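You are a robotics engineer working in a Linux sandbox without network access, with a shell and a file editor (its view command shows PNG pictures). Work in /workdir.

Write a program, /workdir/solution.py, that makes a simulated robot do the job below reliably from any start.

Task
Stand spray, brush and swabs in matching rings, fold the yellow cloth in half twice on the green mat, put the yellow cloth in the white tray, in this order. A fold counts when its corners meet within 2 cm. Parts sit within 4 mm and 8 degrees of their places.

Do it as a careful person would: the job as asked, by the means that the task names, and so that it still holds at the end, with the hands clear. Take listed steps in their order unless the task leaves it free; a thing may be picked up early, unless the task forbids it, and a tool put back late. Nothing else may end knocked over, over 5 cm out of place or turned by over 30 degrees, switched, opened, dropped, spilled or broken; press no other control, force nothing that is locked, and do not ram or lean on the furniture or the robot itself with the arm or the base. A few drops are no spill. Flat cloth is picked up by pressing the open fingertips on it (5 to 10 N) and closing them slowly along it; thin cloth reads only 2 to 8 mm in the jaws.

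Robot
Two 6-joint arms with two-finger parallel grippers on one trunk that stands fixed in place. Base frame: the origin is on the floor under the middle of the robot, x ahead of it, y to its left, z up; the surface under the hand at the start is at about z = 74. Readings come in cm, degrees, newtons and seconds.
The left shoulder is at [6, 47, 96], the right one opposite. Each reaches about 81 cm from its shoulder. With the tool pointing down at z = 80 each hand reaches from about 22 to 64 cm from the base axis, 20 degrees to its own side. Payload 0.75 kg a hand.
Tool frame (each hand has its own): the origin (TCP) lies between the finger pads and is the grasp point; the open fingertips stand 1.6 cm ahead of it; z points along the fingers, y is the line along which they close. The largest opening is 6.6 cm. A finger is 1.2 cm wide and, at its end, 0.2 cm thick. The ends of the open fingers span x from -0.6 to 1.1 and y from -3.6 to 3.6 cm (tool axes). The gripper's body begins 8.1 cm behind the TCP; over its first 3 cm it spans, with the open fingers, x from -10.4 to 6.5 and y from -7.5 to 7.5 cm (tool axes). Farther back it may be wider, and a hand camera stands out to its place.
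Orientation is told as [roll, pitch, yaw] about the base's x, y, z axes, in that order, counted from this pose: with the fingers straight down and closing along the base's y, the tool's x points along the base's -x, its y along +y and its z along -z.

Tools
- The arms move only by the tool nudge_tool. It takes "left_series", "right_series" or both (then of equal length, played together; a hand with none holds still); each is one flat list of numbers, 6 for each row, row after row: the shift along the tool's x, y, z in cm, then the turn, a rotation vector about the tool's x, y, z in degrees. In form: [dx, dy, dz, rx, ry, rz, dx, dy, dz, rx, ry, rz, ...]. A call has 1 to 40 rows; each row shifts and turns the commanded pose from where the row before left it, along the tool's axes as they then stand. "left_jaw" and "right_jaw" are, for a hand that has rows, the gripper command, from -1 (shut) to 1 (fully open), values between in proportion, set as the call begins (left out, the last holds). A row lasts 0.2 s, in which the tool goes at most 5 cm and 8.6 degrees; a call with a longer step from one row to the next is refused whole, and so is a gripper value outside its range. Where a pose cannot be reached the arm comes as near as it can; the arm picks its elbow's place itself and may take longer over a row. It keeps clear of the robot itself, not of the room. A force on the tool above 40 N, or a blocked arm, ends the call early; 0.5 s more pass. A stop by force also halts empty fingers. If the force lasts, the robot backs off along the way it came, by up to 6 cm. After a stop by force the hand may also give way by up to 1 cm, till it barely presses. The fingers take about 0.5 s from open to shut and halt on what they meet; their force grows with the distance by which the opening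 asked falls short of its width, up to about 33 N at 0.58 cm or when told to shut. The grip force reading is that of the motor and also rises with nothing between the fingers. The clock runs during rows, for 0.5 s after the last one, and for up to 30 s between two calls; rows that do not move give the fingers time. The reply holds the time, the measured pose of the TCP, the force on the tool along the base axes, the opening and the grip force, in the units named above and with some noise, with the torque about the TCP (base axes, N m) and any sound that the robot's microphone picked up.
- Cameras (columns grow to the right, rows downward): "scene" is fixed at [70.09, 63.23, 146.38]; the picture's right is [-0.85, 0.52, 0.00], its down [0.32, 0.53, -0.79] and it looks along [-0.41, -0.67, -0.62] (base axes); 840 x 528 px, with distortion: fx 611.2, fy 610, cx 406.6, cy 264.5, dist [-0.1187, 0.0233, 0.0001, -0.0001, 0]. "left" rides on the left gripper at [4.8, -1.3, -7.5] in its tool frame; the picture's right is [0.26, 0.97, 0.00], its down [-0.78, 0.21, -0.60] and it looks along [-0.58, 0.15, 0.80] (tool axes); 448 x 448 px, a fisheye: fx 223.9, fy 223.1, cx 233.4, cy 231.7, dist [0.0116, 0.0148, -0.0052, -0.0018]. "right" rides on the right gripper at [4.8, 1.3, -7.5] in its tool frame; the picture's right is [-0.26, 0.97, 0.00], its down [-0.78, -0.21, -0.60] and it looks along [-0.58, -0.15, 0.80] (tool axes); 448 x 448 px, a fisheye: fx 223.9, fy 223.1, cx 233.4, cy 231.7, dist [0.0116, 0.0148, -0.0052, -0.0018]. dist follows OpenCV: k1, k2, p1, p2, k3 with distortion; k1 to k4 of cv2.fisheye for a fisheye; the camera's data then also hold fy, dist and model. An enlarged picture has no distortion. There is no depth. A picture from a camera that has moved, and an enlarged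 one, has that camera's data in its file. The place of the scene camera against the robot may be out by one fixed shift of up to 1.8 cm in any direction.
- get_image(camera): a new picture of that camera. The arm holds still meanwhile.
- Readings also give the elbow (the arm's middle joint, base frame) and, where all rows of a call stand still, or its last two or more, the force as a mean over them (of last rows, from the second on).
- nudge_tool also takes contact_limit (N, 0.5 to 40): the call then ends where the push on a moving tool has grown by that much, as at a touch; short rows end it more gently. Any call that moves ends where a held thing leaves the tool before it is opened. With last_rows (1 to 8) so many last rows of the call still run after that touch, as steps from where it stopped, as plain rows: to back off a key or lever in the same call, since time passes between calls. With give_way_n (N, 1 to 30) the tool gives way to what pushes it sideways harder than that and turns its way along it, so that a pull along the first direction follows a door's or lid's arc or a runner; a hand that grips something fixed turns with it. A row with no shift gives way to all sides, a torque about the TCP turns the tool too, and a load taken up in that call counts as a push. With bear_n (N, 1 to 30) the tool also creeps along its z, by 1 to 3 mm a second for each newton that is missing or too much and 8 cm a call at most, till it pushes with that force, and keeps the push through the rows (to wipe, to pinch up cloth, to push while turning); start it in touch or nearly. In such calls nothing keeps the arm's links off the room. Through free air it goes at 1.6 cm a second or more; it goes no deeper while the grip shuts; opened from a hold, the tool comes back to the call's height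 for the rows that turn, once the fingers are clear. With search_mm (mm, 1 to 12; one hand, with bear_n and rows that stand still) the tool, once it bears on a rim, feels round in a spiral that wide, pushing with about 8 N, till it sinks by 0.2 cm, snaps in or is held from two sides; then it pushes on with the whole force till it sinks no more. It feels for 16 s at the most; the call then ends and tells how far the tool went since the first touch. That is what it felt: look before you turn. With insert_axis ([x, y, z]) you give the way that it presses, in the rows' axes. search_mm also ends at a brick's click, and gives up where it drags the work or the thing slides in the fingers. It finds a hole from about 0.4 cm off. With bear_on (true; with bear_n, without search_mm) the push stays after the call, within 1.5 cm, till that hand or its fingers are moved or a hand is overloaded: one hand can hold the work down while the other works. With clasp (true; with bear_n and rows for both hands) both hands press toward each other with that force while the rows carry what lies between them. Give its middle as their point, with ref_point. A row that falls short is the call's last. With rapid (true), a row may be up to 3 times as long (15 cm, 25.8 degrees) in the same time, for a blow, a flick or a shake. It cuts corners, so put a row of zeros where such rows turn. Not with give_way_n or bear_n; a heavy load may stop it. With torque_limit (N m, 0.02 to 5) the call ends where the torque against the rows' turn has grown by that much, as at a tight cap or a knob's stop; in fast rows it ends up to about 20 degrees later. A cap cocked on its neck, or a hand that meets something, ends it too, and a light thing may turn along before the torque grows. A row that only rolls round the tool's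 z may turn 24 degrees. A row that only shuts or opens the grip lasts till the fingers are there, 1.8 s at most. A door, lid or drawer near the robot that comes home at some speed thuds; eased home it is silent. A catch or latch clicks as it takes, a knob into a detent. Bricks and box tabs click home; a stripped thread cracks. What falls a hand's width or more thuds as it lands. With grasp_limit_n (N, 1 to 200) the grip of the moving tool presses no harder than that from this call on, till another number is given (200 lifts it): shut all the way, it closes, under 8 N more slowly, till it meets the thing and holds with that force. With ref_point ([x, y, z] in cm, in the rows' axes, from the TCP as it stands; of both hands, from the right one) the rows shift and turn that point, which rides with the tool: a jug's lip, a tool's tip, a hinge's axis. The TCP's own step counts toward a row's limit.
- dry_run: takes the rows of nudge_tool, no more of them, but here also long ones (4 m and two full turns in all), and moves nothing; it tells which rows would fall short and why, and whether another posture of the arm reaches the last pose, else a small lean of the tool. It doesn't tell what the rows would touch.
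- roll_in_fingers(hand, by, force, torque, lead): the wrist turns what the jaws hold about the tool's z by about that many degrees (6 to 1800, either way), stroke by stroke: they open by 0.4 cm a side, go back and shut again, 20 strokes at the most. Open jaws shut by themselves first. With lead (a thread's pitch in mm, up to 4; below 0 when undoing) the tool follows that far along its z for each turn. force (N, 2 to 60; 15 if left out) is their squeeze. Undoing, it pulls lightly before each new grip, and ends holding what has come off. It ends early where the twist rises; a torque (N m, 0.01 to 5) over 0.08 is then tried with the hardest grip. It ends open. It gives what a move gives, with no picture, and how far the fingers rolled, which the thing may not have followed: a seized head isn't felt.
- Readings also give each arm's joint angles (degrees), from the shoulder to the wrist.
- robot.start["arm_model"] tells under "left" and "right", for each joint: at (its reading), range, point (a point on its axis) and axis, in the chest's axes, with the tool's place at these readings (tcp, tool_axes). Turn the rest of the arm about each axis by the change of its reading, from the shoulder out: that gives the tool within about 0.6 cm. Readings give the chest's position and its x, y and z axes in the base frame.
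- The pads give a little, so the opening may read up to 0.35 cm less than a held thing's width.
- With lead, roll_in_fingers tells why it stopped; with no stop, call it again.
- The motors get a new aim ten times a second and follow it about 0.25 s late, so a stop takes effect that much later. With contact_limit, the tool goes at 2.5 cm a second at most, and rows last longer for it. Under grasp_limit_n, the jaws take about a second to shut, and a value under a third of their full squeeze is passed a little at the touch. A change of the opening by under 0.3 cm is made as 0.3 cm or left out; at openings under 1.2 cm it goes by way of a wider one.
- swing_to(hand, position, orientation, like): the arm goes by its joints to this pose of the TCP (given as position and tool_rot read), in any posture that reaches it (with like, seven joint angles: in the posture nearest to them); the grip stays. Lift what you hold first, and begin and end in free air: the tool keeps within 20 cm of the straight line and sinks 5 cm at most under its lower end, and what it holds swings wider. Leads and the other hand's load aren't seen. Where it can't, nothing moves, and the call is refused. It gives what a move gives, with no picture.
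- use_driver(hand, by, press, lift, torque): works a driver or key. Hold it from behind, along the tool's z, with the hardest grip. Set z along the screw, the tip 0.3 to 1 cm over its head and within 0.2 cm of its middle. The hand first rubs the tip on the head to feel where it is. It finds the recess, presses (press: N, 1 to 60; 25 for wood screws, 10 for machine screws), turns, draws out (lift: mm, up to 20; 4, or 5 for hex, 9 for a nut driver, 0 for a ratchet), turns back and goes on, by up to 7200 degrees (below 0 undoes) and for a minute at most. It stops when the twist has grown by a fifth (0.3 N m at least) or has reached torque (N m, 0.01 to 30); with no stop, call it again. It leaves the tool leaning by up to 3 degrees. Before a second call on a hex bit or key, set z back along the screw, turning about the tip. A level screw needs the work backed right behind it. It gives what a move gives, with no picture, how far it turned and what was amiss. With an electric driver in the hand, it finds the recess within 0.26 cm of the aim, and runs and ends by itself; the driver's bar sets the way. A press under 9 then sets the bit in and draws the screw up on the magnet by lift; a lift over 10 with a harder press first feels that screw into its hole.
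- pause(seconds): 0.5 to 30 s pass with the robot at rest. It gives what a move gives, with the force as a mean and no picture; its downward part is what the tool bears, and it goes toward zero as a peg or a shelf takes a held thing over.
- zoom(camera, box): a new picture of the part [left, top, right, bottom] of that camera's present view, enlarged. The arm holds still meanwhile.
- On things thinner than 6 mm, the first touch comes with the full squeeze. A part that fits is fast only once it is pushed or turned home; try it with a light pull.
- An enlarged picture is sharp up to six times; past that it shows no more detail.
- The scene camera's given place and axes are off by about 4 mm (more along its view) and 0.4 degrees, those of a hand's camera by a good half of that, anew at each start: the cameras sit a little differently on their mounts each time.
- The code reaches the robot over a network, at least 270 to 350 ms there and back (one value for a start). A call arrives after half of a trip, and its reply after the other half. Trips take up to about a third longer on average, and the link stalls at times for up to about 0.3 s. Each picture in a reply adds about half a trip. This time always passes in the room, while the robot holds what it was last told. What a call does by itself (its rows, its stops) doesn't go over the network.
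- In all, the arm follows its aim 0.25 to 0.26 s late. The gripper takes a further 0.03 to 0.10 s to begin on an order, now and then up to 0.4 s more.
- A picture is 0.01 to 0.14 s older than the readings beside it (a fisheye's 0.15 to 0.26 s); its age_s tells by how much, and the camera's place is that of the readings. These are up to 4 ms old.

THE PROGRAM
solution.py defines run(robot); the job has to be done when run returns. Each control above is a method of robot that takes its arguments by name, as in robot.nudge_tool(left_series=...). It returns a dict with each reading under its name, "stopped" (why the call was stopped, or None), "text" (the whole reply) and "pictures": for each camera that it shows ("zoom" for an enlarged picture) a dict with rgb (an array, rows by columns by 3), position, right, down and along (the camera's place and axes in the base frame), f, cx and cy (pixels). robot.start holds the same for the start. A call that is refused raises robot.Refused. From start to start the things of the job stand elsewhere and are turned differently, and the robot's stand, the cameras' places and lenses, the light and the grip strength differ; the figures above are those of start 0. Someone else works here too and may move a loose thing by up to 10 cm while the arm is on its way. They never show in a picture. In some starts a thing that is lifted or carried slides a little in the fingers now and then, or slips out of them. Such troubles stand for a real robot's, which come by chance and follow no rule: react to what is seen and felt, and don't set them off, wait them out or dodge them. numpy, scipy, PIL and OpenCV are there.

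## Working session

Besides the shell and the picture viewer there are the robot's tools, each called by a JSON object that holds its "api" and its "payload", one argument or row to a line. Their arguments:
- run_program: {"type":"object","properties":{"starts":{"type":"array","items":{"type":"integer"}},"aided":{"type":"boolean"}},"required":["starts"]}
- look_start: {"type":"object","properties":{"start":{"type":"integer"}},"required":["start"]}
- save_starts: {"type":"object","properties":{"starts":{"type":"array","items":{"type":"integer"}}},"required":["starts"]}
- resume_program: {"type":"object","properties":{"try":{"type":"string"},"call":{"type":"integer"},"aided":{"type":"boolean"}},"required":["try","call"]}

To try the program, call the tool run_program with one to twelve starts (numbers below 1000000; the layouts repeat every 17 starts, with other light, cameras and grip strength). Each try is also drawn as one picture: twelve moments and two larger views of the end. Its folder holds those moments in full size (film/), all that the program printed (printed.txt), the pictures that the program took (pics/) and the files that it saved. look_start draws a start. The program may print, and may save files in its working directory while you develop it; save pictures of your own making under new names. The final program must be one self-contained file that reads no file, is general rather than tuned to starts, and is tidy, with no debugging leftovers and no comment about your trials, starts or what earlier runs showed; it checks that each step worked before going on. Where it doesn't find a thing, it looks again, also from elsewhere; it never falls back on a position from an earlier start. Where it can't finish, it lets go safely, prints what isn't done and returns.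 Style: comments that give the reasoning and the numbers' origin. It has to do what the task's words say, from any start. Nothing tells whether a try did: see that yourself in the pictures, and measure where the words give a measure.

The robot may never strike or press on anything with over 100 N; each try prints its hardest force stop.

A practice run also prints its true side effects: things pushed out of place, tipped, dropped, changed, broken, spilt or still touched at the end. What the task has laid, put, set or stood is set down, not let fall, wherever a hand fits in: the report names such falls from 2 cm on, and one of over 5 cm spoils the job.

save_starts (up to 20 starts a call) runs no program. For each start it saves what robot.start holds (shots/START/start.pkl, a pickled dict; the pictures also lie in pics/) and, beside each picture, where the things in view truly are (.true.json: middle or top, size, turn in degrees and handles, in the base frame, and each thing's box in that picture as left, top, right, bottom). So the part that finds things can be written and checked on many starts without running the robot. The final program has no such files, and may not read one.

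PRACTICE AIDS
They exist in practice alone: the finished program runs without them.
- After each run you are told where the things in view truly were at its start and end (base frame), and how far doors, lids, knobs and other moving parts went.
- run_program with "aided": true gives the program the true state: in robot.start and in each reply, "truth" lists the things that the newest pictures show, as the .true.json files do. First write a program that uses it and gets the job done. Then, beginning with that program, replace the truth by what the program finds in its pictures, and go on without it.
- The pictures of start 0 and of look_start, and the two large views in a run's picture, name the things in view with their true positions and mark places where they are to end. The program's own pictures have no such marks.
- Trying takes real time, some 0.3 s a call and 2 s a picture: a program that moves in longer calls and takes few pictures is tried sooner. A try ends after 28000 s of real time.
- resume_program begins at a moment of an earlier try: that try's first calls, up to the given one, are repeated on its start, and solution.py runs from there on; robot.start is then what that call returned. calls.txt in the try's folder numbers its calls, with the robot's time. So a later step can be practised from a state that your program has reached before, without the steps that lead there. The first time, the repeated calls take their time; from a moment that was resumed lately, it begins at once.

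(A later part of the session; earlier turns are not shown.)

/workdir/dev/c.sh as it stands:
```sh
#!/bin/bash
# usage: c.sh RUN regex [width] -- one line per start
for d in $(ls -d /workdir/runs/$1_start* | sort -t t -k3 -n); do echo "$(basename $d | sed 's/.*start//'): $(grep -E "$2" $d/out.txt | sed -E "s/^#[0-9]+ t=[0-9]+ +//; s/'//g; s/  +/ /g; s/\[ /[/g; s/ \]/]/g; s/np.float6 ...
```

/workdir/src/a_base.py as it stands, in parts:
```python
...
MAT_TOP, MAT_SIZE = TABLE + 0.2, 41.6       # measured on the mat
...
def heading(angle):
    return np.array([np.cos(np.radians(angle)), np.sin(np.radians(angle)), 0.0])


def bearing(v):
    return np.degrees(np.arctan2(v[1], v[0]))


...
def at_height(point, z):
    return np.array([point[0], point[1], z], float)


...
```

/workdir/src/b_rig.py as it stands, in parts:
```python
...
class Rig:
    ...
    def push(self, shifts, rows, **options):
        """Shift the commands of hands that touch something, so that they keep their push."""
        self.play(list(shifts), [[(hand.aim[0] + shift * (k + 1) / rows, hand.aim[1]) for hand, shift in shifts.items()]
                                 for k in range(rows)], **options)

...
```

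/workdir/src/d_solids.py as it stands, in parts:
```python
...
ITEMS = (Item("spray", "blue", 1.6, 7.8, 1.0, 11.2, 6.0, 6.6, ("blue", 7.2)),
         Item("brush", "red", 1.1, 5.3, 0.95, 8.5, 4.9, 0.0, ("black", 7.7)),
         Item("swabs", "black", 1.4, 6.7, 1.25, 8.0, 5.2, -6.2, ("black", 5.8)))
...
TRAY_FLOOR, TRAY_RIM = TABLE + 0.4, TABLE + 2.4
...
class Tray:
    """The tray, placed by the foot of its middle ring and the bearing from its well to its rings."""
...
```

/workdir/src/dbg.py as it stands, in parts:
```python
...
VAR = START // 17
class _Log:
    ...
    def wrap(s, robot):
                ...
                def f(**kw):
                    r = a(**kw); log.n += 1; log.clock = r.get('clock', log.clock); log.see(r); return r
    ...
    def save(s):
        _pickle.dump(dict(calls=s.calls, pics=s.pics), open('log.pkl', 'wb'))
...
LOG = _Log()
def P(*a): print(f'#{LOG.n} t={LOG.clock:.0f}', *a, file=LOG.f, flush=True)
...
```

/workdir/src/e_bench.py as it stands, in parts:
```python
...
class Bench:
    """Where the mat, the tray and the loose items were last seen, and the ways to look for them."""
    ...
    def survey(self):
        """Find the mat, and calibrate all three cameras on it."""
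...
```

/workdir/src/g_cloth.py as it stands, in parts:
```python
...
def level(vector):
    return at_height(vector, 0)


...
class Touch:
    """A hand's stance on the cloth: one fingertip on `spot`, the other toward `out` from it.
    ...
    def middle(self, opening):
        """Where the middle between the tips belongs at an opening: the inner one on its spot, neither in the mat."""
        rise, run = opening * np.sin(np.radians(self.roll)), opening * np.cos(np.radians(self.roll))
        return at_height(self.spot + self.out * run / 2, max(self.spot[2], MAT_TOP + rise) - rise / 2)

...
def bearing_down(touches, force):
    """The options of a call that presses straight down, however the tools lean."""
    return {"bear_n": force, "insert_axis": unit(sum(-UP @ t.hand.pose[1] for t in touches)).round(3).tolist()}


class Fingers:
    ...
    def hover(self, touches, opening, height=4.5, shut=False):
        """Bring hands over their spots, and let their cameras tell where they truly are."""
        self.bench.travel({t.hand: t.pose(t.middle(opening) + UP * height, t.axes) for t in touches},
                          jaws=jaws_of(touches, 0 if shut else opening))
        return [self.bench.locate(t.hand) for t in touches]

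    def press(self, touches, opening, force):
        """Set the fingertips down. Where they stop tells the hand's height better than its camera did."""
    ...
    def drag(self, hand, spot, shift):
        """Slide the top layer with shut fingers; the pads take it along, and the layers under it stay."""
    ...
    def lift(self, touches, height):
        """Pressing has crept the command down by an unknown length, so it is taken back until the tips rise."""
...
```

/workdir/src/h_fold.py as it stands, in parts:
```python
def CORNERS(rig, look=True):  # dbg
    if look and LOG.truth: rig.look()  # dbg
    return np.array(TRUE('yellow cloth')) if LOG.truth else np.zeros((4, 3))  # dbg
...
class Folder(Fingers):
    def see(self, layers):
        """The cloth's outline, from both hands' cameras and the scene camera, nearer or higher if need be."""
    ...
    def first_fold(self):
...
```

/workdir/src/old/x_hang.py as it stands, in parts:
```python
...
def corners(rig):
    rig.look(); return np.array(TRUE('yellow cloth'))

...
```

{"api": "run_program", "payload": {
  "starts": [538,376,340,394,413,431,449,467,486,503,523,541],
  "aided": true
}}

```text
start 538: the program ran to its end; ended at 353 s after 208 calls; force stops 0; side effects: none; picture: runs/044_start538/film.png
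truly, at the start (base frame, cm): screen spray middle [59.4, -21.9, 79.6], turned -11.0 degrees; dust brush middle [61.1, -36.8, 78.2], turned 155.0 degrees; swab tube middle [58.9, -27.8, 78.0], turned -26.0 degrees; yellow cloth middle [45.3, 7.2, 74.3], its own corners [[26.5, 21.6, 74.3], [31.0, -10.4, 74.3], [63.0, -6.6, 74.3], [58.5, 25.4, 74.3]], 100% lying open; green mat top [47.3, 8.0, 74.2], turned 90.0 degrees; white tray top [39.1, -25.0, 74.4], turned 90.0 degrees; battery cell middle [42.8, -43.0, 75.5], turned 90.0 degrees; battery cell middle [38.8, -43.0, 75.5], turned 90.0 degrees; battery cell middle [46.8, -43.0, 75.5], turned -90.0 degrees; battery cell middle [34.8, -43.0, 75.5], turned -90.0 degrees; cell rest middle [44.8, -43.0, 74.5], turned -90.0 degrees; battery cell middle [50.8, -43.0, 75.5], turned -90.0 degrees; battery cell middle [54.8, -43.0, 75.5], turned 90.0 degrees; white tray middle [41.8, -25.0, 75.7], turned -90.0 degrees; lower battery shell middle [44.8, -64.0, 74.6], turned -90.0 degrees; upper battery shell middle [56.3, -64.0, 74.7], turned -90.0 degrees
truly, at the end (base frame, cm): screen spray middle [51.9, -18.5, 80.0], turned -52.0 degrees; dust brush middle [51.9, -25.1, 78.6], turned -179.0 degrees; swab tube middle [51.9, -31.3, 78.4], turned -55.0 degrees; yellow cloth middle [40.5, -26.6, 75.0], its own corners [[48.3, -18.0, 74.5], [48.3, -19.9, 74.9], [46.7, -17.0, 74.5], [48.3, -19.8, 74.7]], 26% lying open; green mat top [47.3, 8.0, 74.2], turned 90.0 degrees; white tray top [39.1, -25.0, 74.4], turned 90.0 degrees; white tray middle [41.8, -25.0, 75.7], turned -90.0 degrees; battery cell middle [50.8, -43.0, 75.5], turned -90.0 degrees; battery cell middle [46.8, -43.0, 75.5], turned -90.0 degrees;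 battery cell middle [54.8, -43.0, 75.5], turned 90.0 degrees; battery cell middle [42.8, -43.0, 75.5], turned 90.0 degrees; cell rest middle [44.8, -43.0, 74.5], turned -90.0 degrees; battery cell middle [38.8, -43.0, 75.5], turned 90.0 degrees; battery cell middle [34.8, -43.0, 75.5], turned -90.0 degrees; port board middle [48.8, 58.8, 75.6], turned -90.0 degrees; loudspeaker middle [54.7, 58.8, 75.7], turned -90.0 degrees

start 376: the program ran to its end; ended at 368 s after 208 calls; force stops 0; side effects: none; picture: runs/044_start376/film.png
truly, at the start (base frame, cm): screen spray middle [71.4, -23.9, 79.6], turned 0.0 degrees; dust brush middle [58.7, -35.9, 78.2], turned -178.0 degrees; swab tube middle [58.8, -26.3, 78.0], turned -145.0 degrees; yellow cloth middle [50.5, -1.5, 74.3], its own corners [[31.9, 13.1, 74.3], [35.9, -18.9, 74.3], [68.0, -15.5, 74.3], [64.0, 16.5, 74.3]], 100% lying open; green mat top [47.3, -2.0, 74.2], turned 90.0 degrees; white tray top [39.1, -35.0, 74.4], turned 90.0 degrees; white tray middle [41.8, -35.0, 75.7], turned -90.0 degrees; battery cell middle [42.8, -53.0, 75.5], turned 90.0 degrees; battery cell middle [38.8, -53.0, 75.5], turned 90.0 degrees; battery cell middle [46.8, -53.0, 75.5], turned -90.0 degrees; battery cell middle [34.8, -53.0, 75.5], turned -90.0 degrees; cell rest middle [44.8, -53.0, 74.5], turned -90.0 degrees; battery cell middle [50.8, -53.0, 75.5], turned -90.0 degrees; battery cell middle [54.8, -53.0, 75.5], turned 90.0 degrees
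truly, at the end (base frame, cm): screen spray middle [51.9, -28.6, 80.0], turned -23.0 degrees; dust brush middle [51.9, -35.3, 78.6], turned -175.0 degrees; swab tube middle [52.0, -41.5, 78.4], turned 155.0 degrees; yellow cloth middle [37.8, -33.8, 75.2], its own corners [[44.6, -27.0, 74.5], [44.3, -26.9, 74.7], [42.9, -25.1, 75.5], [45.5, -28.6, 74.5]], 25% lying open; green mat top [47.3, -2.0, 74.2], turned 90.0 degrees; white tray top [39.1, -35.0, 74.4], turned 90.0 degrees; white tray middle [41.8, -35.0, 75.7], turned -90.0 degrees; battery cell middle [46.8, -53.0, 75.5], turned -90.0 degrees; battery cell middle [50.8, -53.0, 75.5], turned -90.0 degrees; battery cell middle [42.8, -53.0, 75.5], turned 90.0 degrees; battery cell middle [54.8, -53.0, 75.5], turned 90.0 degrees; cell rest middle [44.8, -53.0, 74.5], turned -90.0 degrees; battery cell middle [38.8, -53.0, 75.5], turned 90.0 degrees; battery cell middle [34.8, -53.0, 75.5], turned -90.0 degrees; port board middle [48.8, 48.8, 75.6], turned -90.0 degrees; loudspeaker middle [54.7, 48.8, 75.7], turned -90.0 degrees

start 340: the program ran to its end; ended at 283 s after 166 calls; force stops 0; side effects: none; picture: runs/044_start340/film.png
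truly, at the start (base frame, cm): screen spray middle [61.4, -45.0, 79.6], turned 40.0 degrees; dust brush middle [69.0, -16.5, 78.2], turned 88.0 degrees; swab tube middle [67.9, -31.0, 78.0], turned -88.0 degrees; yellow cloth middle [46.0, 7.0, 74.3], its own corners [[27.6, 22.0, 74.3], [31.1, -10.2, 74.3], [63.3, -7.4, 74.3], [59.8, 24.8, 74.3]], 100% lying open; green mat top [47.3, 8.0, 74.2], turned 90.0 degrees; white tray top [39.1, -25.0, 74.4], turned 90.0 degrees; white tray middle [41.8, -25.0, 75.7], turned -90.0 degrees; battery cell middle [42.8, -43.0, 75.5], turned 90.0 degrees; battery cell middle [46.8, -43.0, 75.5], turned -90.0 degrees; battery cell middle [38.8, -43.0, 75.5], turned 90.0 degrees; battery cell middle [50.8, -43.0, 75.5], turned -90.0 degrees; cell rest middle [44.8, -43.0, 74.5], turned -90.0 degrees; battery cell middle [34.8, -43.0, 75.5], turned -90.0 degrees; battery cell middle [54.8, -43.0, 75.5], turned 90.0 degrees; lower battery shell middle [44.8, -64.0, 74.6], turned -90.0 degrees; upper battery shell middle [56.3, -64.0, 74.7], turned -90.0 degrees
truly, at the end (base frame, cm): screen spray middle [52.0, -18.7, 80.0], turned 72.0 degrees; dust brush middle [51.8, -25.3, 78.6], turned 113.0 degrees; swab tube middle [51.8, -31.5, 78.4], turned -69.0 degrees; yellow cloth middle [39.1, -25.2, 74.9], its own corners [[45.9, -17.2, 74.5], [46.6, -17.4, 74.9], [47.0, -16.5, 74.5], [45.8, -18.0, 74.6]], 27% lying open; green mat top [47.3, 8.0, 74.2], turned 90.0 degrees; white tray top [39.0, -25.1, 74.4], turned 90.0 degrees; white tray middle [41.7, -25.1, 75.7], turned -90.0 degrees; battery cell middle [50.8, -43.0, 75.5], turned -90.0 degrees; battery cell middle [46.8, -43.0, 75.5], turned -90.0 degrees; battery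 cell middle [54.8, -43.0, 75.5], turned 90.0 degrees; battery cell middle [42.8, -43.0, 75.5], turned 90.0 degrees; cell rest middle [44.8, -43.0, 74.5], turned -90.0 degrees; battery cell middle [38.8, -43.0, 75.5], turned 90.0 degrees; battery cell middle [34.8, -43.0, 75.5], turned -90.0 degrees; port board middle [48.8, 58.8, 75.6], turned -90.0 degrees; loudspeaker middle [54.7, 58.8, 75.7], turned -90.0 degrees

start 394: the program ran to its end; ended at 397 s after 216 calls; force stops 0; side effects: none; picture: runs/044_start394/film.png
truly, at the start (base frame, cm): screen spray middle [63.0, -22.0, 79.6], turned 85.0 degrees; dust brush middle [58.3, -20.8, 78.2], turned 3.0 degrees; swab tube middle [67.3, -28.1, 78.0], turned 127.0 degrees; yellow cloth middle [45.0, 7.6, 74.3], its own corners [[26.7, 22.7, 74.3], [30.0, -9.4, 74.3], [62.2, -6.9, 74.3], [58.9, 25.3, 74.3]], 100% lying open; green mat top [47.3, 8.0, 74.2], turned 90.0 degrees; white tray top [39.1, -25.0, 74.4], turned 90.0 degrees; minus contact middle [35.6, -83.1, 75.5], turned -90.0 degrees; bridge contact middle [42.2, -83.1, 75.5], turned -90.0 degrees; contact rest middle [44.8, -85.5, 74.5], turned -90.0 degrees; lower battery shell middle [44.8, -64.0, 74.6], turned -90.0 degrees; upper battery shell middle [56.3, -64.0, 74.7], turned -90.0 degrees; battery cell middle [34.8, -43.0, 75.5], turned -90.0 degrees
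truly, at the end (base frame, cm): screen spray middle [52.1, -18.6, 80.0], turned 128.0 degrees; dust brush middle [52.0, -25.3, 78.6], turned -69.0 degrees; swab tube middle [51.9, -31.4, 78.4], turned 143.0 degrees; yellow cloth middle [41.8, 13.2, 75.3], its own corners [[45.7, 21.8, 74.3], [46.8, 20.1, 74.7], [46.2, 22.1, 74.5], [49.5, 17.6, 74.3]], 24% lying open; green mat top [47.3, 8.0, 74.2], turned 90.0 degrees; white tray top [39.1, -25.0, 74.4], turned 90.0 degrees; white tray middle [41.8, -25.0, 75.7], turned -90.0 degrees; battery cell middle [34.8, -43.0, 75.5], turned -90.0 degrees; battery cell middle [38.8, -43.0, 75.5], turned 90.0 degrees; battery cell middle [42.8, -43.0, 75.5], turned 90.0 degrees; cell rest middle [44.8, -43.0, 74.5], turned -90.0 degrees; battery cell middle [46.8, -43.0, 75.5], turned -90.0 degrees; port board middle [48.8, 58.8, 75.6], turned -90.0 degrees; loudspeaker middle [54.7, 58.8, 75.7], turned -90.0 degrees; battery cell middle [50.8, -43.0, 75.5], turned -90.0 degrees; battery cell middle [54.8, -43.0, 75.5], turned 90.0 degrees
Stopped: the corners of the second fold were not seen to meet. Not done: fold it in half again; put it in the tray.

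start 413: the program ran to its end; ended at 330 s after 181 calls; force stops 0; side effects: none; picture: runs/044_start413/film.png
truly, at the start (base frame, cm): screen spray middle [72.9, -24.1, 79.6], turned 88.0 degrees; dust brush middle [60.4, -28.3, 78.2], turned -36.0 degrees; swab tube middle [61.7, -41.7, 78.0], turned 133.0 degrees; yellow cloth middle [48.7, -3.0, 74.3], its own corners [[29.2, 10.5, 74.3], [35.2, -21.3, 74.3], [67.0, -16.0, 74.3], [61.1, 15.8, 74.3]], 100% lying open; green mat top [47.3, -2.0, 74.2], turned 90.0 degrees; white tray top [39.1, -35.0, 74.4], turned 90.0 degrees; white tray middle [41.8, -35.0, 75.7], turned -90.0 degrees; battery cell middle [34.8, -53.0, 75.5], turned -90.0 degrees; battery cell middle [38.8, -53.0, 75.5], turned 90.0 degrees; battery cell middle [42.8, -53.0, 75.5], turned 90.0 degrees; battery cell middle [46.8, -53.0, 75.5], turned -90.0 degrees; cell rest middle [44.8, -53.0, 74.5], turned -90.0 degrees; battery cell middle [50.8, -53.0, 75.5], turned -90.0 degrees; battery cell middle [54.8, -53.0, 75.5], turned 90.0 degrees
truly, at the end (base frame, cm): screen spray middle [52.0, -28.7, 80.0], turned 66.0 degrees; dust brush middle [51.9, -35.3, 78.6], turned -83.0 degrees; swab tube middle [51.9, -41.4, 78.4], turned 158.0 degrees; yellow cloth middle [42.5, 7.1, 75.3], its own corners [[45.4, 15.1, 74.3], [49.6, 12.2, 74.3], [48.4, 14.8, 74.4], [49.5, 10.4, 74.3]], 23% lying open; green mat top [47.3, -2.0, 74.2], turned 90.0 degrees; white tray top [39.1, -35.0, 74.4], turned 90.0 degrees; white tray middle [41.8, -35.0, 75.7], turned -90.0 degrees; battery cell middle [34.8, -53.0, 75.5], turned -90.0 degrees; battery cell middle [38.8, -53.0, 75.5], turned 90.0 degrees; port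 board middle [48.8, 48.8, 75.6], turned -90.0 degrees; battery cell middle [42.8, -53.0, 75.5], turned 90.0 degrees; loudspeaker middle [54.7, 48.8, 75.7], turned -90.0 degrees; cell rest middle [44.8, -53.0, 74.5], turned -90.0 degrees; battery cell middle [46.8, -53.0, 75.5], turned -90.0 degrees; battery cell middle [50.8, -53.0, 75.5], turned -90.0 degrees; vibration motor middle [54.7, 52.8, 75.7], turned -90.0 degrees
Stopped: the corners of the second fold were not seen to meet. Not done: fold it in half again; put it in the tray.

start 431: the program ran to its end; ended at 356 s after 207 calls; force stops 0; side effects: none; picture: runs/044_start431/film.png
truly, at the start (base frame, cm): screen spray middle [61.7, -24.2, 79.6], turned 8.0 degrees; dust brush middle [62.6, -29.8, 78.2], turned 40.0 degrees; swab tube middle [70.8, -25.1, 78.0], turned -26.0 degrees; yellow cloth middle [49.1, 4.6, 74.3], its own corners [[30.7, 19.5, 74.3], [34.2, -12.6, 74.3], [66.4, -9.7, 74.3], [62.9, 22.4, 74.3]], 100% lying open; green mat top [47.3, 8.0, 74.2], turned 90.0 degrees; white tray top [39.1, -25.0, 74.4], turned 90.0 degrees; battery cell middle [42.8, -43.0, 75.5], turned 90.0 degrees; battery cell middle [46.8, -43.0, 75.5], turned -90.0 degrees; battery cell middle [38.8, -43.0, 75.5], turned 90.0 degrees; battery cell middle [50.8, -43.0, 75.5], turned -90.0 degrees; battery cell middle [34.8, -43.0, 75.5], turned -90.0 degrees; cell rest middle [44.8, -43.0, 74.5], turned -90.0 degrees; battery cell middle [54.8, -43.0, 75.5], turned 90.0 degrees; white tray middle [41.8, -25.0, 75.7], turned -90.0 degrees; lower battery shell middle [44.8, -64.0, 74.6], turned -90.0 degrees; upper battery shell middle [56.3, -64.0, 74.7], turned -90.0 degrees
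truly, at the end (base frame, cm): screen spray middle [52.0, -18.7, 80.0], turned 66.0 degrees; dust brush middle [52.0, -25.3, 78.6], turned 48.0 degrees; swab tube middle [52.0, -31.5, 78.4], turned 2.0 degrees; yellow cloth middle [38.3, -23.8, 75.2], its own corners [[44.2, -16.2, 74.5], [44.2, -16.6, 74.8], [41.9, -14.8, 76.9], [45.3, -17.0, 74.5]], 25% lying open; green mat top [47.3, 8.0, 74.2], turned 90.0 degrees; white tray top [39.1, -25.0, 74.4], turned 90.0 degrees; white tray middle [41.8, -25.0, 75.7], turned -90.0 degrees; battery cell middle [46.8, -43.0, 75.5], turned -90.0 degrees; battery cell middle [50.8, -43.0, 75.5], turned -90.0 degrees; battery cell middle [42.8, -43.0, 75.5], turned 90.0 degrees; battery cell middle [54.8, -43.0, 75.5], turned 90.0 degrees; cell rest middle [44.8, -43.0, 74.5], turned -90.0 degrees; battery cell middle [38.8, -43.0, 75.5], turned 90.0 degrees; battery cell middle [34.8, -43.0, 75.5], turned -90.0 degrees; port board middle [48.8, 58.8, 75.6], turned -90.0 degrees; loudspeaker middle [54.7, 58.8, 75.7], turned -90.0 degrees

start 449: the program ran to its end; ended at 308 s after 173 calls; force stops 0; side effects: none; picture: runs/044_start449/film.png
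truly, at the start (base frame, cm): screen spray middle [67.1, -28.9, 79.6], turned -89.0 degrees; dust brush middle [61.1, -39.8, 78.2], turned 88.0 degrees; swab tube middle [60.5, -25.8, 78.0], turned -92.0 degrees; yellow cloth middle [49.2, 7.8, 74.3], its own corners [[32.6, 24.6, 74.3], [32.7, -7.7, 74.3], [65.0, -8.3, 74.3], [64.9, 24.0, 74.3]], 100% lying open; green mat top [47.3, 8.0, 74.2], turned 90.0 degrees; white tray top [39.1, -25.0, 74.4], turned 90.0 degrees; battery cell middle [38.8, -43.0, 75.5], turned 90.0 degrees; battery cell middle [34.8, -43.0, 75.5], turned -90.0 degrees; battery cell middle [42.8, -43.0, 75.5], turned 90.0 degrees; battery cell middle [46.8, -43.0, 75.5], turned -90.0 degrees; cell rest middle [44.8, -43.0, 74.5], turned -90.0 degrees; battery cell middle [50.8, -43.0, 75.5], turned -90.0 degrees; white tray middle [41.8, -25.0, 75.7], turned -90.0 degrees; battery cell middle [54.8, -43.0, 75.5], turned 90.0 degrees; lower battery shell middle [44.8, -64.0, 74.6], turned -90.0 degrees; upper battery shell middle [56.3, -64.0, 74.7], turned -90.0 degrees
truly, at the end (base frame, cm): screen spray middle [51.9, -18.5, 80.0], turned -64.0 degrees; dust brush middle [51.9, -25.1, 78.6], turned 111.0 degrees; swab tube middle [51.9, -31.4, 78.4], turned -111.0 degrees; yellow cloth middle [41.1, 13.6, 75.1], its own corners [[45.2, 22.0, 74.3], [48.4, 19.2, 74.3], [47.0, 22.2, 74.4], [49.9, 17.3, 74.3]], 25% lying open; green mat top [47.3, 8.0, 74.2], turned 90.0 degrees; white tray top [39.1, -25.0, 74.4], turned 90.0 degrees; white tray middle [41.8, -25.0, 75.7], turned -90.0 degrees; battery cell middle [34.8, -43.0, 75.5], turned -90.0 degrees; battery cell middle [38.8, -43.0, 75.5], turned 90.0 degrees; battery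 cell middle [42.8, -43.0, 75.5], turned 90.0 degrees; port board middle [48.8, 58.8, 75.6], turned -90.0 degrees; loudspeaker middle [54.7, 58.8, 75.7], turned -90.0 degrees; cell rest middle [44.8, -43.0, 74.5], turned -90.0 degrees; battery cell middle [46.8, -43.0, 75.5], turned -90.0 degrees; battery cell middle [50.8, -43.0, 75.5], turned -90.0 degrees; vibration motor middle [54.7, 62.8, 75.7], turned -90.0 degrees
Stopped: the corners of the second fold were not seen to meet. Not done: fold it in half again; put it in the tray.

start 467: the program ran to its end; ended at 324 s after 172 calls; force stops 0; side effects: none; picture: runs/044_start467/film.png
truly, at the start (base frame, cm): screen spray middle [59.1, -27.2, 79.6], turned 175.0 degrees; dust brush middle [71.4, -20.6, 78.2], turned 16.0 degrees; swab tube middle [63.7, -17.4, 78.0], turned 33.0 degrees; yellow cloth middle [46.0, 5.9, 74.3], its own corners [[28.0, 21.3, 74.3], [30.7, -10.9, 74.3], [62.9, -8.9, 74.3], [60.3, 23.3, 74.3]], 100% lying open; green mat top [47.3, 8.0, 74.2], turned 90.0 degrees; white tray top [39.1, -25.0, 74.4], turned 90.0 degrees; white tray middle [41.8, -25.0, 75.7], turned -90.0 degrees; battery cell middle [38.8, -43.0, 75.5], turned 90.0 degrees; battery cell middle [42.8, -43.0, 75.5], turned 90.0 degrees; battery cell middle [34.8, -43.0, 75.5], turned -90.0 degrees; battery cell middle [46.8, -43.0, 75.5], turned -90.0 degrees; cell rest middle [44.8, -43.0, 74.5], turned -90.0 degrees; battery cell middle [50.8, -43.0, 75.5], turned -90.0 degrees; battery cell middle [54.8, -43.0, 75.5], turned 90.0 degrees
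truly, at the end (base frame, cm): screen spray middle [52.3, -18.5, 80.0], turned -174.0 degrees; dust brush middle [52.3, -25.1, 78.6], turned 22.0 degrees; swab tube middle [52.3, -31.2, 78.4], turned 26.0 degrees; yellow cloth middle [42.4, 14.3, 75.2], its own corners [[45.5, 22.3, 74.3], [48.7, 20.5, 74.3], [47.5, 23.6, 74.3], [50.7, 18.9, 74.3]], 24% lying open; green mat top [47.3, 8.0, 74.2], turned 90.0 degrees; white tray top [39.4, -25.0, 74.4], turned 90.0 degrees; white tray middle [42.1, -25.0, 75.7], turned -90.0 degrees; battery cell middle [34.8, -43.0, 75.5], turned -90.0 degrees; battery cell middle [38.8, -43.0, 75.5], turned 90.0 degrees; battery cell middle [42.8, -43.0, 75.5], turned 90.0 degrees; port board middle [48.8, 58.8, 75.6], turned -90.0 degrees; loudspeaker middle [54.7, 58.8, 75.7], turned -90.0 degrees; cell rest middle [44.8, -43.0, 74.5], turned -90.0 degrees; battery cell middle [46.8, -43.0, 75.5], turned -90.0 degrees; battery cell middle [50.8, -43.0, 75.5], turned -90.0 degrees; vibration motor middle [54.7, 62.8, 75.7], turned -90.0 degrees
Stopped: the corners of the second fold were not seen to meet. Not done: fold it in half again; put it in the tray.

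start 486: the program ran to its end; ended at 396 s after 231 calls; force stops 0; side effects: none; picture: runs/044_start486/film.png
truly, at the start (base frame, cm): screen spray middle [68.1, -14.7, 79.6], turned 152.0 degrees; dust brush middle [72.3, -28.3, 78.2], turned -13.0 degrees; swab tube middle [62.2, -30.9, 78.0], turned -96.0 degrees; yellow cloth middle [45.4, 7.4, 74.3], its own corners [[27.6, 23.0, 74.3], [29.9, -9.2, 74.3], [62.2, -7.5, 74.3], [59.8, 24.7, 74.3]], 100% lying open; green mat top [47.3, 8.0, 74.2], turned 90.0 degrees; white tray top [39.1, -25.0, 74.4], turned 90.0 degrees; minus contact middle [35.6, -83.1, 75.5], turned -90.0 degrees; bridge contact middle [42.2, -83.1, 75.5], turned -90.0 degrees; contact rest middle [44.8, -85.5, 74.5], turned -90.0 degrees; lower battery shell middle [44.8, -64.0, 74.6], turned -90.0 degrees; white tray middle [41.8, -25.0, 75.7], turned -90.0 degrees; upper battery shell middle [56.3, -64.0, 74.7], turned -90.0 degrees; battery cell middle [34.8, -43.0, 75.5], turned -90.0 degrees; battery cell middle [38.8, -43.0, 75.5], turned 90.0 degrees
truly, at the end (base frame, cm): screen spray middle [52.0, -18.6, 80.0], turned 172.0 degrees; dust brush middle [52.1, -25.2, 78.6], turned 56.0 degrees; swab tube middle [52.0, -31.5, 78.4], turned -84.0 degrees; yellow cloth middle [37.7, 13.7, 74.7], its own corners [[45.5, 22.1, 74.3], [45.2, 20.5, 74.8], [44.9, 22.3, 74.6], [45.5, 21.2, 74.5]], 26% lying open; green mat top [47.3, 8.0, 74.2], turned 90.0 degrees; white tray top [39.1, -25.0, 74.4], turned 90.0 degrees; white tray middle [41.8, -25.0, 75.7], turned -90.0 degrees; port board middle [48.8, 58.8, 75.6], turned -90.0 degrees; loudspeaker middle [54.7, 58.8, 75.7], turned -90.0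 degrees; phone battery middle [48.7, 65.4, 75.7], turned -90.0 degrees; module rest middle [53.3, 63.0, 74.7], turned -90.0 degrees; vibration motor middle [54.7, 62.8, 75.7], turned -90.0 degrees; link strip middle [59.3, 63.4, 75.6], turned -90.0 degrees
Stopped: the folded cloth could not be gripped. Not done: put it in the tray.

start 503: the program ran to its end; ended at 350 s after 189 calls; force stops 0; side effects: none; picture: runs/044_start503/film.png
truly, at the start (base frame, cm): screen spray middle [68.1, -14.7, 79.6], turned 152.0 degrees; dust brush middle [72.3, -28.3, 78.2], turned -13.0 degrees; swab tube middle [62.2, -30.9, 78.0], turned -96.0 degrees; yellow cloth middle [45.4, 7.4, 74.3], its own corners [[27.6, 23.0, 74.3], [29.9, -9.2, 74.3], [62.2, -7.6, 74.3], [59.8, 24.7, 74.3]], 100% lying open; green mat top [47.3, 8.0, 74.2], turned 90.0 degrees; white tray top [39.1, -25.0, 74.4], turned 90.0 degrees; minus contact middle [35.6, -83.1, 75.5], turned -90.0 degrees; bridge contact middle [42.2, -83.1, 75.5], turned -90.0 degrees; contact rest middle [44.8, -85.5, 74.5], turned -90.0 degrees; lower battery shell middle [44.8, -64.0, 74.6], turned -90.0 degrees; upper battery shell middle [56.3, -64.0, 74.7], turned -90.0 degrees; white tray middle [41.8, -25.0, 75.7], turned -90.0 degrees; battery cell middle [34.8, -43.0, 75.5], turned -90.0 degrees; battery cell middle [38.8, -43.0, 75.5], turned 90.0 degrees; battery cell middle [42.8, -43.0, 75.5], turned 90.0 degrees
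truly, at the end (base frame, cm): screen spray middle [51.9, -18.7, 80.0], turned 138.0 degrees; dust brush middle [51.9, -25.3, 78.6], turned 54.0 degrees; swab tube middle [51.9, -31.5, 78.4], turned -83.0 degrees; yellow cloth middle [38.7, -24.1, 75.1], its own corners [[46.0, -16.4, 74.5], [45.3, -17.0, 75.0], [42.9, -14.8, 77.2], [46.1, -17.3, 74.7]], 26% lying open; green mat top [47.3, 8.0, 74.2], turned 90.0 degrees; white tray top [38.9, -25.1, 74.4], turned 90.0 degrees; white tray middle [41.6, -25.1, 75.7], turned -90.0 degrees; battery cell middle [46.8, -43.0, 75.5], turned -90.0 degrees; battery cell middle [50.8, -43.0, 75.5], turned -90.0 degrees; battery cell middle [42.8, -43.0, 75.5], turned 90.0 degrees; battery cell middle [54.8, -43.0, 75.5], turned 90.0 degrees; cell rest middle [44.8, -43.0, 74.5], turned -90.0 degrees; battery cell middle [38.8, -43.0, 75.5], turned 90.0 degrees; battery cell middle [34.8, -43.0, 75.5], turned -90.0 degrees; port board middle [48.8, 58.8, 75.6], turned -90.0 degrees; loudspeaker middle [54.7, 58.8, 75.7], turned -90.0 degrees

start 523: the program ran to its end; ended at 331 s after 184 calls; force stops 0; side effects: none; picture: runs/044_start523/film.png
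truly, at the start (base frame, cm): screen spray middle [66.5, -18.6, 79.6], turned 165.0 degrees; dust brush middle [65.7, -30.4, 78.2], turned -76.0 degrees; swab tube middle [60.9, -41.2, 78.0], turned 7.0 degrees; yellow cloth middle [45.7, 5.7, 74.3], its own corners [[27.6, 21.0, 74.3], [30.5, -11.2, 74.3], [62.7, -9.0, 74.3], [59.8, 23.2, 74.3]], 100% lying open; green mat top [47.3, 8.0, 74.2], turned 90.0 degrees; white tray top [39.1, -25.0, 74.4], turned 90.0 degrees; minus contact middle [35.6, -83.1, 75.5], turned -90.0 degrees; bridge contact middle [42.2, -83.1, 75.5], turned -90.0 degrees; contact rest middle [44.8, -85.5, 74.5], turned -90.0 degrees; lower battery shell middle [44.8, -64.0, 74.6], turned -90.0 degrees; upper battery shell middle [56.3, -64.0, 74.7], turned -90.0 degrees; white tray middle [41.8, -25.0, 75.7], turned -90.0 degrees; battery cell middle [34.8, -43.0, 75.5], turned -90.0 degrees; battery cell middle [38.8, -43.0, 75.5], turned 90.0 degrees
truly, at the end (base frame, cm): screen spray middle [51.9, -18.6, 80.0], turned 171.0 degrees; dust brush middle [52.0, -25.1, 78.6], turned -67.0 degrees; swab tube middle [52.1, -31.4, 78.4], turned 35.0 degrees; yellow cloth middle [39.1, -24.2, 74.9], its own corners [[47.3, -15.7, 74.5], [46.8, -17.7, 75.0], [46.7, -16.5, 74.9], [46.0, -15.9, 74.7]], 27% lying open; green mat top [47.3, 8.0, 74.2], turned 90.0 degrees; white tray top [39.1, -25.0, 74.4], turned 90.0 degrees; white tray middle [41.8, -25.0, 75.7], turned -90.0 degrees; battery cell middle [50.8, -43.0, 75.5], turned -90.0 degrees; battery cell middle [46.8, -43.0, 75.5], turned -90.0 degrees; battery cell middle [54.8, -43.0, 75.5], turned 90.0 degrees; battery cell middle [42.8, -43.0, 75.5], turned 90.0 degrees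; cell rest middle [44.8, -43.0, 74.5], turned -90.0 degrees; battery cell middle [38.8, -43.0, 75.5], turned 90.0 degrees; battery cell middle [34.8, -43.0, 75.5], turned -90.0 degrees; port board middle [48.8, 58.8, 75.6], turned -90.0 degrees; loudspeaker middle [54.7, 58.8, 75.7], turned -90.0 degrees

start 541: the program ran to its end; ended at 269 s after 160 calls; force stops 0; side effects: none; picture: runs/044_start541/film.png
truly, at the start (base frame, cm): screen spray middle [63.2, -22.1, 79.6], turned 116.0 degrees; dust brush middle [67.5, -30.3, 78.2], turned -115.0 degrees; swab tube middle [58.9, -28.6, 78.0], turned 77.0 degrees; yellow cloth middle [46.5, 6.3, 74.3], its own corners [[28.2, 21.4, 74.3], [31.5, -10.8, 74.3], [63.7, -8.1, 74.3], [60.4, 24.0, 74.3]], 100% lying open; green mat top [47.3, 8.0, 74.2], turned 90.0 degrees; white tray top [39.1, -25.0, 74.4], turned 90.0 degrees; minus contact middle [35.6, -83.1, 75.5], turned -90.0 degrees; bridge contact middle [42.2, -83.1, 75.5], turned -90.0 degrees; contact rest middle [44.8, -85.5, 74.5], turned -90.0 degrees; lower battery shell middle [44.8, -64.0, 74.6], turned -90.0 degrees; white tray middle [41.8, -25.0, 75.7], turned -90.0 degrees; upper battery shell middle [56.3, -64.0, 74.7], turned -90.0 degrees
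truly, at the end (base frame, cm): screen spray middle [52.0, -18.7, 80.0], turned 124.0 degrees; dust brush middle [52.0, -25.2, 78.6], turned -112.0 degrees; swab tube middle [52.0, -31.4, 78.4], turned 60.0 degrees; yellow cloth middle [39.4, -24.6, 74.9], its own corners [[47.1, -16.1, 74.5], [47.3, -18.3, 74.9], [46.9, -16.6, 75.0], [47.2, -17.2, 74.7]], 26% lying open; green mat top [47.3, 8.0, 74.2], turned 90.0 degrees; white tray top [39.1, -25.0, 74.4], turned 90.0 degrees; white tray middle [41.8, -25.0, 75.7], turned -90.0 degrees; battery cell middle [50.8, -43.0, 75.5], turned -90.0 degrees; battery cell middle [46.8, -43.0, 75.5], turned -90.0 degrees; battery cell middle [54.8, -43.0, 75.5], turned 90.0 degrees; battery cell middle [42.8, -43.0, 75.5], turned 90.0 degrees; cell rest middle [44.8, -43.0, 74.5], turned -90.0 degrees; battery cell middle [38.8, -43.0, 75.5], turned 90.0 degrees; battery cell middle [34.8, -43.0, 75.5], turned -90.0 degrees; port board middle [48.8, 58.8, 75.6], turned -90.0 degrees; loudspeaker middle [54.7, 58.8, 75.7], turned -90.0 degrees
```

```bash
cd /workdir; dev/c.sh 044 'NIP|lips|DRAG|TOP|  back|GRIPPED|TRAY|PINCHED' 60 "s/ c0 .*//; s/ z .* max.*//; s/TOP a/T/; s/lips //; s/PINCHED/P/; s/ d .*//"
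```

```text
340: NIP [.22, .24]|L [-.1 -1] w 16.3|R [-0 -.9] w 16.2|P 0 .19|T [-.9 .2 -.6] b [-.2 1 .2]|T [-.9 .5 -.4] b [-.2 1 .3]|P 0 .36|GRIPPED a [-.9 .5 -.4] b [-.2 1 .3]|TRAY a [-.8 .7 -.2] b [-.1 1.1 .7]|
376: NIP [.28, .23]|L [-0 -.8] w 16.1|R [-0 -.7] w 16.3|P 0 .25|T [-1.3 -1.7 -3.5] b [.1 1.5 1.6]|T [-1.3 .4 -1.2] b [.1 -.7 -.6]|T [-1.3 .8 -.8] b [.1 -.4 -.3]|back|T [-1.3 2.2 .6] b [.1 -5.1 -4.4]|back|T [-1.3 2.3 .6] b [.1 -4.6 -3.6]|DRAG2|T [-1.7 1.9 -.2] b [1.2 -1.9 -.2]|P 0 .25|GRIPPED a [-1.7 1.8 -.4] b [1 -1.8 -.2]|TRAY a [-1.6 1.9 .1] b [.9 -1.7 -.3]|
394: NIP [.24, .21]|L [.1 -.8] w 16.2|R [.1 -.8] w 16.4|P 0 .24|T [-.8 -2.7 -4.3] b [.1 1.8 1.6]|T [-.8 1.7 .1] b [.1 -1.1 -1]|back|T [-.8 3.1 1.4] b [.1 -5.7 -5.1]|back|T [-.8 3.4 1.8] b [.1 -5.5 -4.7]|back|T [-.8 3.4 1.7] b [.1 -5.4 -4.6]|DRAG2|T [-4.1 .4 -1.6] b [3.8 1.4 1.8]|DRAG2|T [-4.2 .6 -1.4] b [5.2 3.2 3.4]|DRAG2|
413: NIP [.19, .24]|L [0 -.7] w 16.0|R [.1 -.6] w 16.3|P 0 .27|T [-.8 -3.1 -4.3] b [0 2.1 1.8]|T [-.8 .4 -.8] b [0 -.7 -.8]|back|T [-.8 2.1 .6] b [0 -5.5 -4.9]|back|T [-.8 2.4 .9] b [0 -5.3 -4.5]|back|T [-.8 3.6 2.2] b [0 -4.3 -3.3]|DRAG2|T [-.8 3.1 1.2] b [.1 -3.6 -1.4]|DRAG2|T [-4.9 -1 -3.4] b [3.2 1.2 2.7]|DRAG2|
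431: NIP [.28, .23]|L [0 -.7] w 16.1|R [.2 -.6] w 16.4|P 0 .23|T [-.8 -2.3 -3.9] b [0 2.6 2.5]|T [-.8 .2 -1.2] b [0 -.7 -.8]|T [-.8 .4 -.9] b [0 -.4 -.5]|back|T [-.8 2 .5] b [0 -4.8 -4.3]|back|T [-.8 2.2 .8] b [0 -4.7 -4]|DRAG2|T [-1.2 1.5 -1.1] b [.7 -3.3 -.9]|DRAG2|T [-.8 2.2 -.5] b [1.1 -2.5 -.2]|P 0 .25|GRIPPED a [-.9 2.1 -.5] b [1.1 -2.6 -.2]|TRAY a [-.8 1.5 -.4] b [1.1 -2.3 -0]|
449: NIP [.19, .22]|L [.3 -.7] w 16.1|R [.8 -.6] w 16.6|P 0 .24|T [-.7 -1.1 -2.8] b [.3 1.6 1.5]|T [-.6 -0 -1.7] b [.1 -.2 -.3]|T [-.5 1.1 -.6] b [.1 -.3 -.4]|back|T [-.6 2.5 .7] b [.1 -5.7 -5.2]|back|T [-.6 2.9 1.2] b [.1 -5.4 -4.6]|DRAG2|T [-1.5 2 -.7] b [1 -3.6 -1.5]|DRAG2|T [-1.3 2.8 .3] b [1.2 -3.1 -1.1]|DRAG2|
467: NIP [.25, .28]|L [0 -.9] w 16.2|R [.1 -.8] w 16.2|P 0 .3|T [-.9 -1.8 -3.5] b [0 2.2 2.1]|T [-.9 1 -.7] b [0 -1 -.7]|back|T [-.9 2.5 .9] b [0 -6 -5]|back|T [-.9 3 1.6] b [0 -5.8 -4.7]|back|T [-.9 3.1 1.5] b [0 -5.6 -4.5]|DRAG2|T [-.9 2.3 -0] b [0 -5.3 -3]|DRAG2|T [-3.1 1.2 -1.7] b [3.8 -.1 1.5]|DRAG2|
486: NIP [.25, .28]|L [.1 -.8] w 16.2|R [.1 -.8] w 16.5|P 0 .25|T [-.9 -.5 -2.3] b [.1 1.5 1.6]|T [-.8 .3 -1.5] b [0 -.7 -.4]|T [-.8 .3 -1.5] b [0 -.6 -.4]|P 0 .0|P 0 .0|P 0 .0|P 0 .0|
503: NIP [.24, .26]|L [0 -.9] w 16.0|R [0 -.8] w 16.5|P 0 .24|T [-.9 -1.1 -2.1] b [.1 1.7 1.5]|T [-.9 1.2 -.1] b [.1 -.7 -.7]|back|T [-.9 2.6 .9] b [.1 -4 -3.3]|back|T [-.9 2.8 .8] b [.1 -3.6 -2.6]|back|T [-.9 2.7 .7] b [.1 -3.8 -2.6]|DRAG2|T [-.9 2.6 -.7] b [.1 -3.6 -.7]|P 0 .23|GRIPPED a [-.9 2.8 -.8] b [0 -3.3 -.8]|TRAY a [-.9 1.6 -.6] b [.1 -3.1 -.7]|
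523: NIP [.0, .27]|NIP [.0]|NIP [.25, .27]|L [-.6 -.8] w 14.7|R [0 -.6] w 16.2|P 0 .23|T [-.5 -1.4 -2.7] b [-1 2 1.9]|T [-.3 .1 -1.2] b [-1.3 -.5 -.4]|T [-.3 .1 -1.2] b [-1.4 -.5 -.4]|P 0 .32|GRIPPED a [-.2 -.4 -1.6] b [-1.4 -.5 -.5]|TRAY a [-.2 -.8 -2] b [-1.3 -.6 -.5]|
538: NIP [.22, .0]|NIP [.22]|L [.1 .4] w 16.3|R [3.1 .5] w 18.0|DRAG1 R -4.6|L [.7 -1.9] w 16.3|R [-1.8 -1.7] w 16.7|DRAG1 R 1.4|L [.7 -1.7] w 16.2|R [-.4 -1.4] w 16.3|P 0 .26|T [-1.9 -.8 -2.4] b [.5 1.2 1.8]|T [-1.6 .8 -1.3] b [-.1 -1.4 -.3]|T [-1.6 1.5 -1.4] b [-.1 -1.5 -.3]|P 0 .35|GRIPPED a [-1.7 1.4 -1.6] b [-.2 -1.5 -.4]|TRAY a [-1.8 1 -1.9] b [0 -1.6 0]|
541: NIP [.27, .25]|L [0 -.8] w 16.0|R [.1 -.7] w 16.4|P 0 .29|T [-.9 -.3 -2.1] b [0 1.1 1.2]|T [-.9 .5 -1.3] b [0 -.5 -.3]|T [-.9 .5 -1.3] b [0 -.5 -.2]|P 0 .38|GRIPPED a [-1.1 -.2 -1.9] b [0 -.4 0]|TRAY a [-1.1 -.5 -2.2] b [.1 -.2 .2]|
```

```bash
cd /workdir/src; cat > x_shear.py <<'E'
V = dict(bias=(0, 0), look=0, aim=1.2, roll=-12)
def run(robot):
    robot = LOG.wrap(robot)
    bench = Bench(robot); f = Folder(bench); rig = bench.rig
    try:
        bench.survey()
        bench.tray = Tray(np.array([51.9, bench.mat.middle[1] - 33.2, TRAY_FLOOR]), 0, list(ITEMS))
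        f.first_fold()
        sheet, views = f.see(2)
        a, b = sheet.left, sheet.away
        def show(tag):
            c = CORNERS(rig); M = np.array([a, b])
            P(tag, 'L', (M @ (c[3] - c[0])).round(1), 'R', (M @ (c[2] - c[1])).round(1), 'c0', (M @ (c[0] - c0[0])).round(1), 'c1', (M @ (c[1] - c0[1])).round(1))
        c0 = CORNERS(rig); show('SH0')
        kind = VAR % 4
        for rep in range(2):
            L, R = sheet.corners[3] - (a + b) * 3, sheet.corners[2] + (a - b) * 3
            if kind == 0: f.drag(rig.left, at_height(L, MAT_TOP + 0.4), a * 1.0)
            if kind == 1: f.drag(rig.left, at_height(L, MAT_TOP + 0.4), a * 2.0)
            if kind == 2: f.drag(rig.left, at_height(L - b * 5, MAT_TOP + 0.4), a * 1.0)
            if kind == 3:
                ts = []
                for hand, spot in ((rig.left, L), (rig.right, R)):
                    radial = bearing(spot - hand.shoulder)
                    ts.append(Touch(hand, at_height(spot, MAT_TOP + 0.4), heading(radial + 90), radial, leans=range(10, 45, 2)))
                f.hover(ts, 0); f.press(ts, 0, 4)
                goal = {t: t.point + a * 1.2 for t in ts}
                for _ in range(2):
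                    rig.push({t.hand: level(goal[t] - t.point) for t in ts}, 3, **bearing_down(ts, 4))
                for t in ts: t.spot = t.point
                f.lift(ts, 3)
            show('SH%d' % kind)
    except Exception:
        import traceback; P('Error', traceback.format_exc()[-900:].replace('\n', ' '))
    LOG.save()
E
./mk.sh b_rig.py c_mat.py d_solids.py e_bench.py f_items.py g_cloth.py h_fold.py x_shear.py
```

```text
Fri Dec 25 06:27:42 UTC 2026
```

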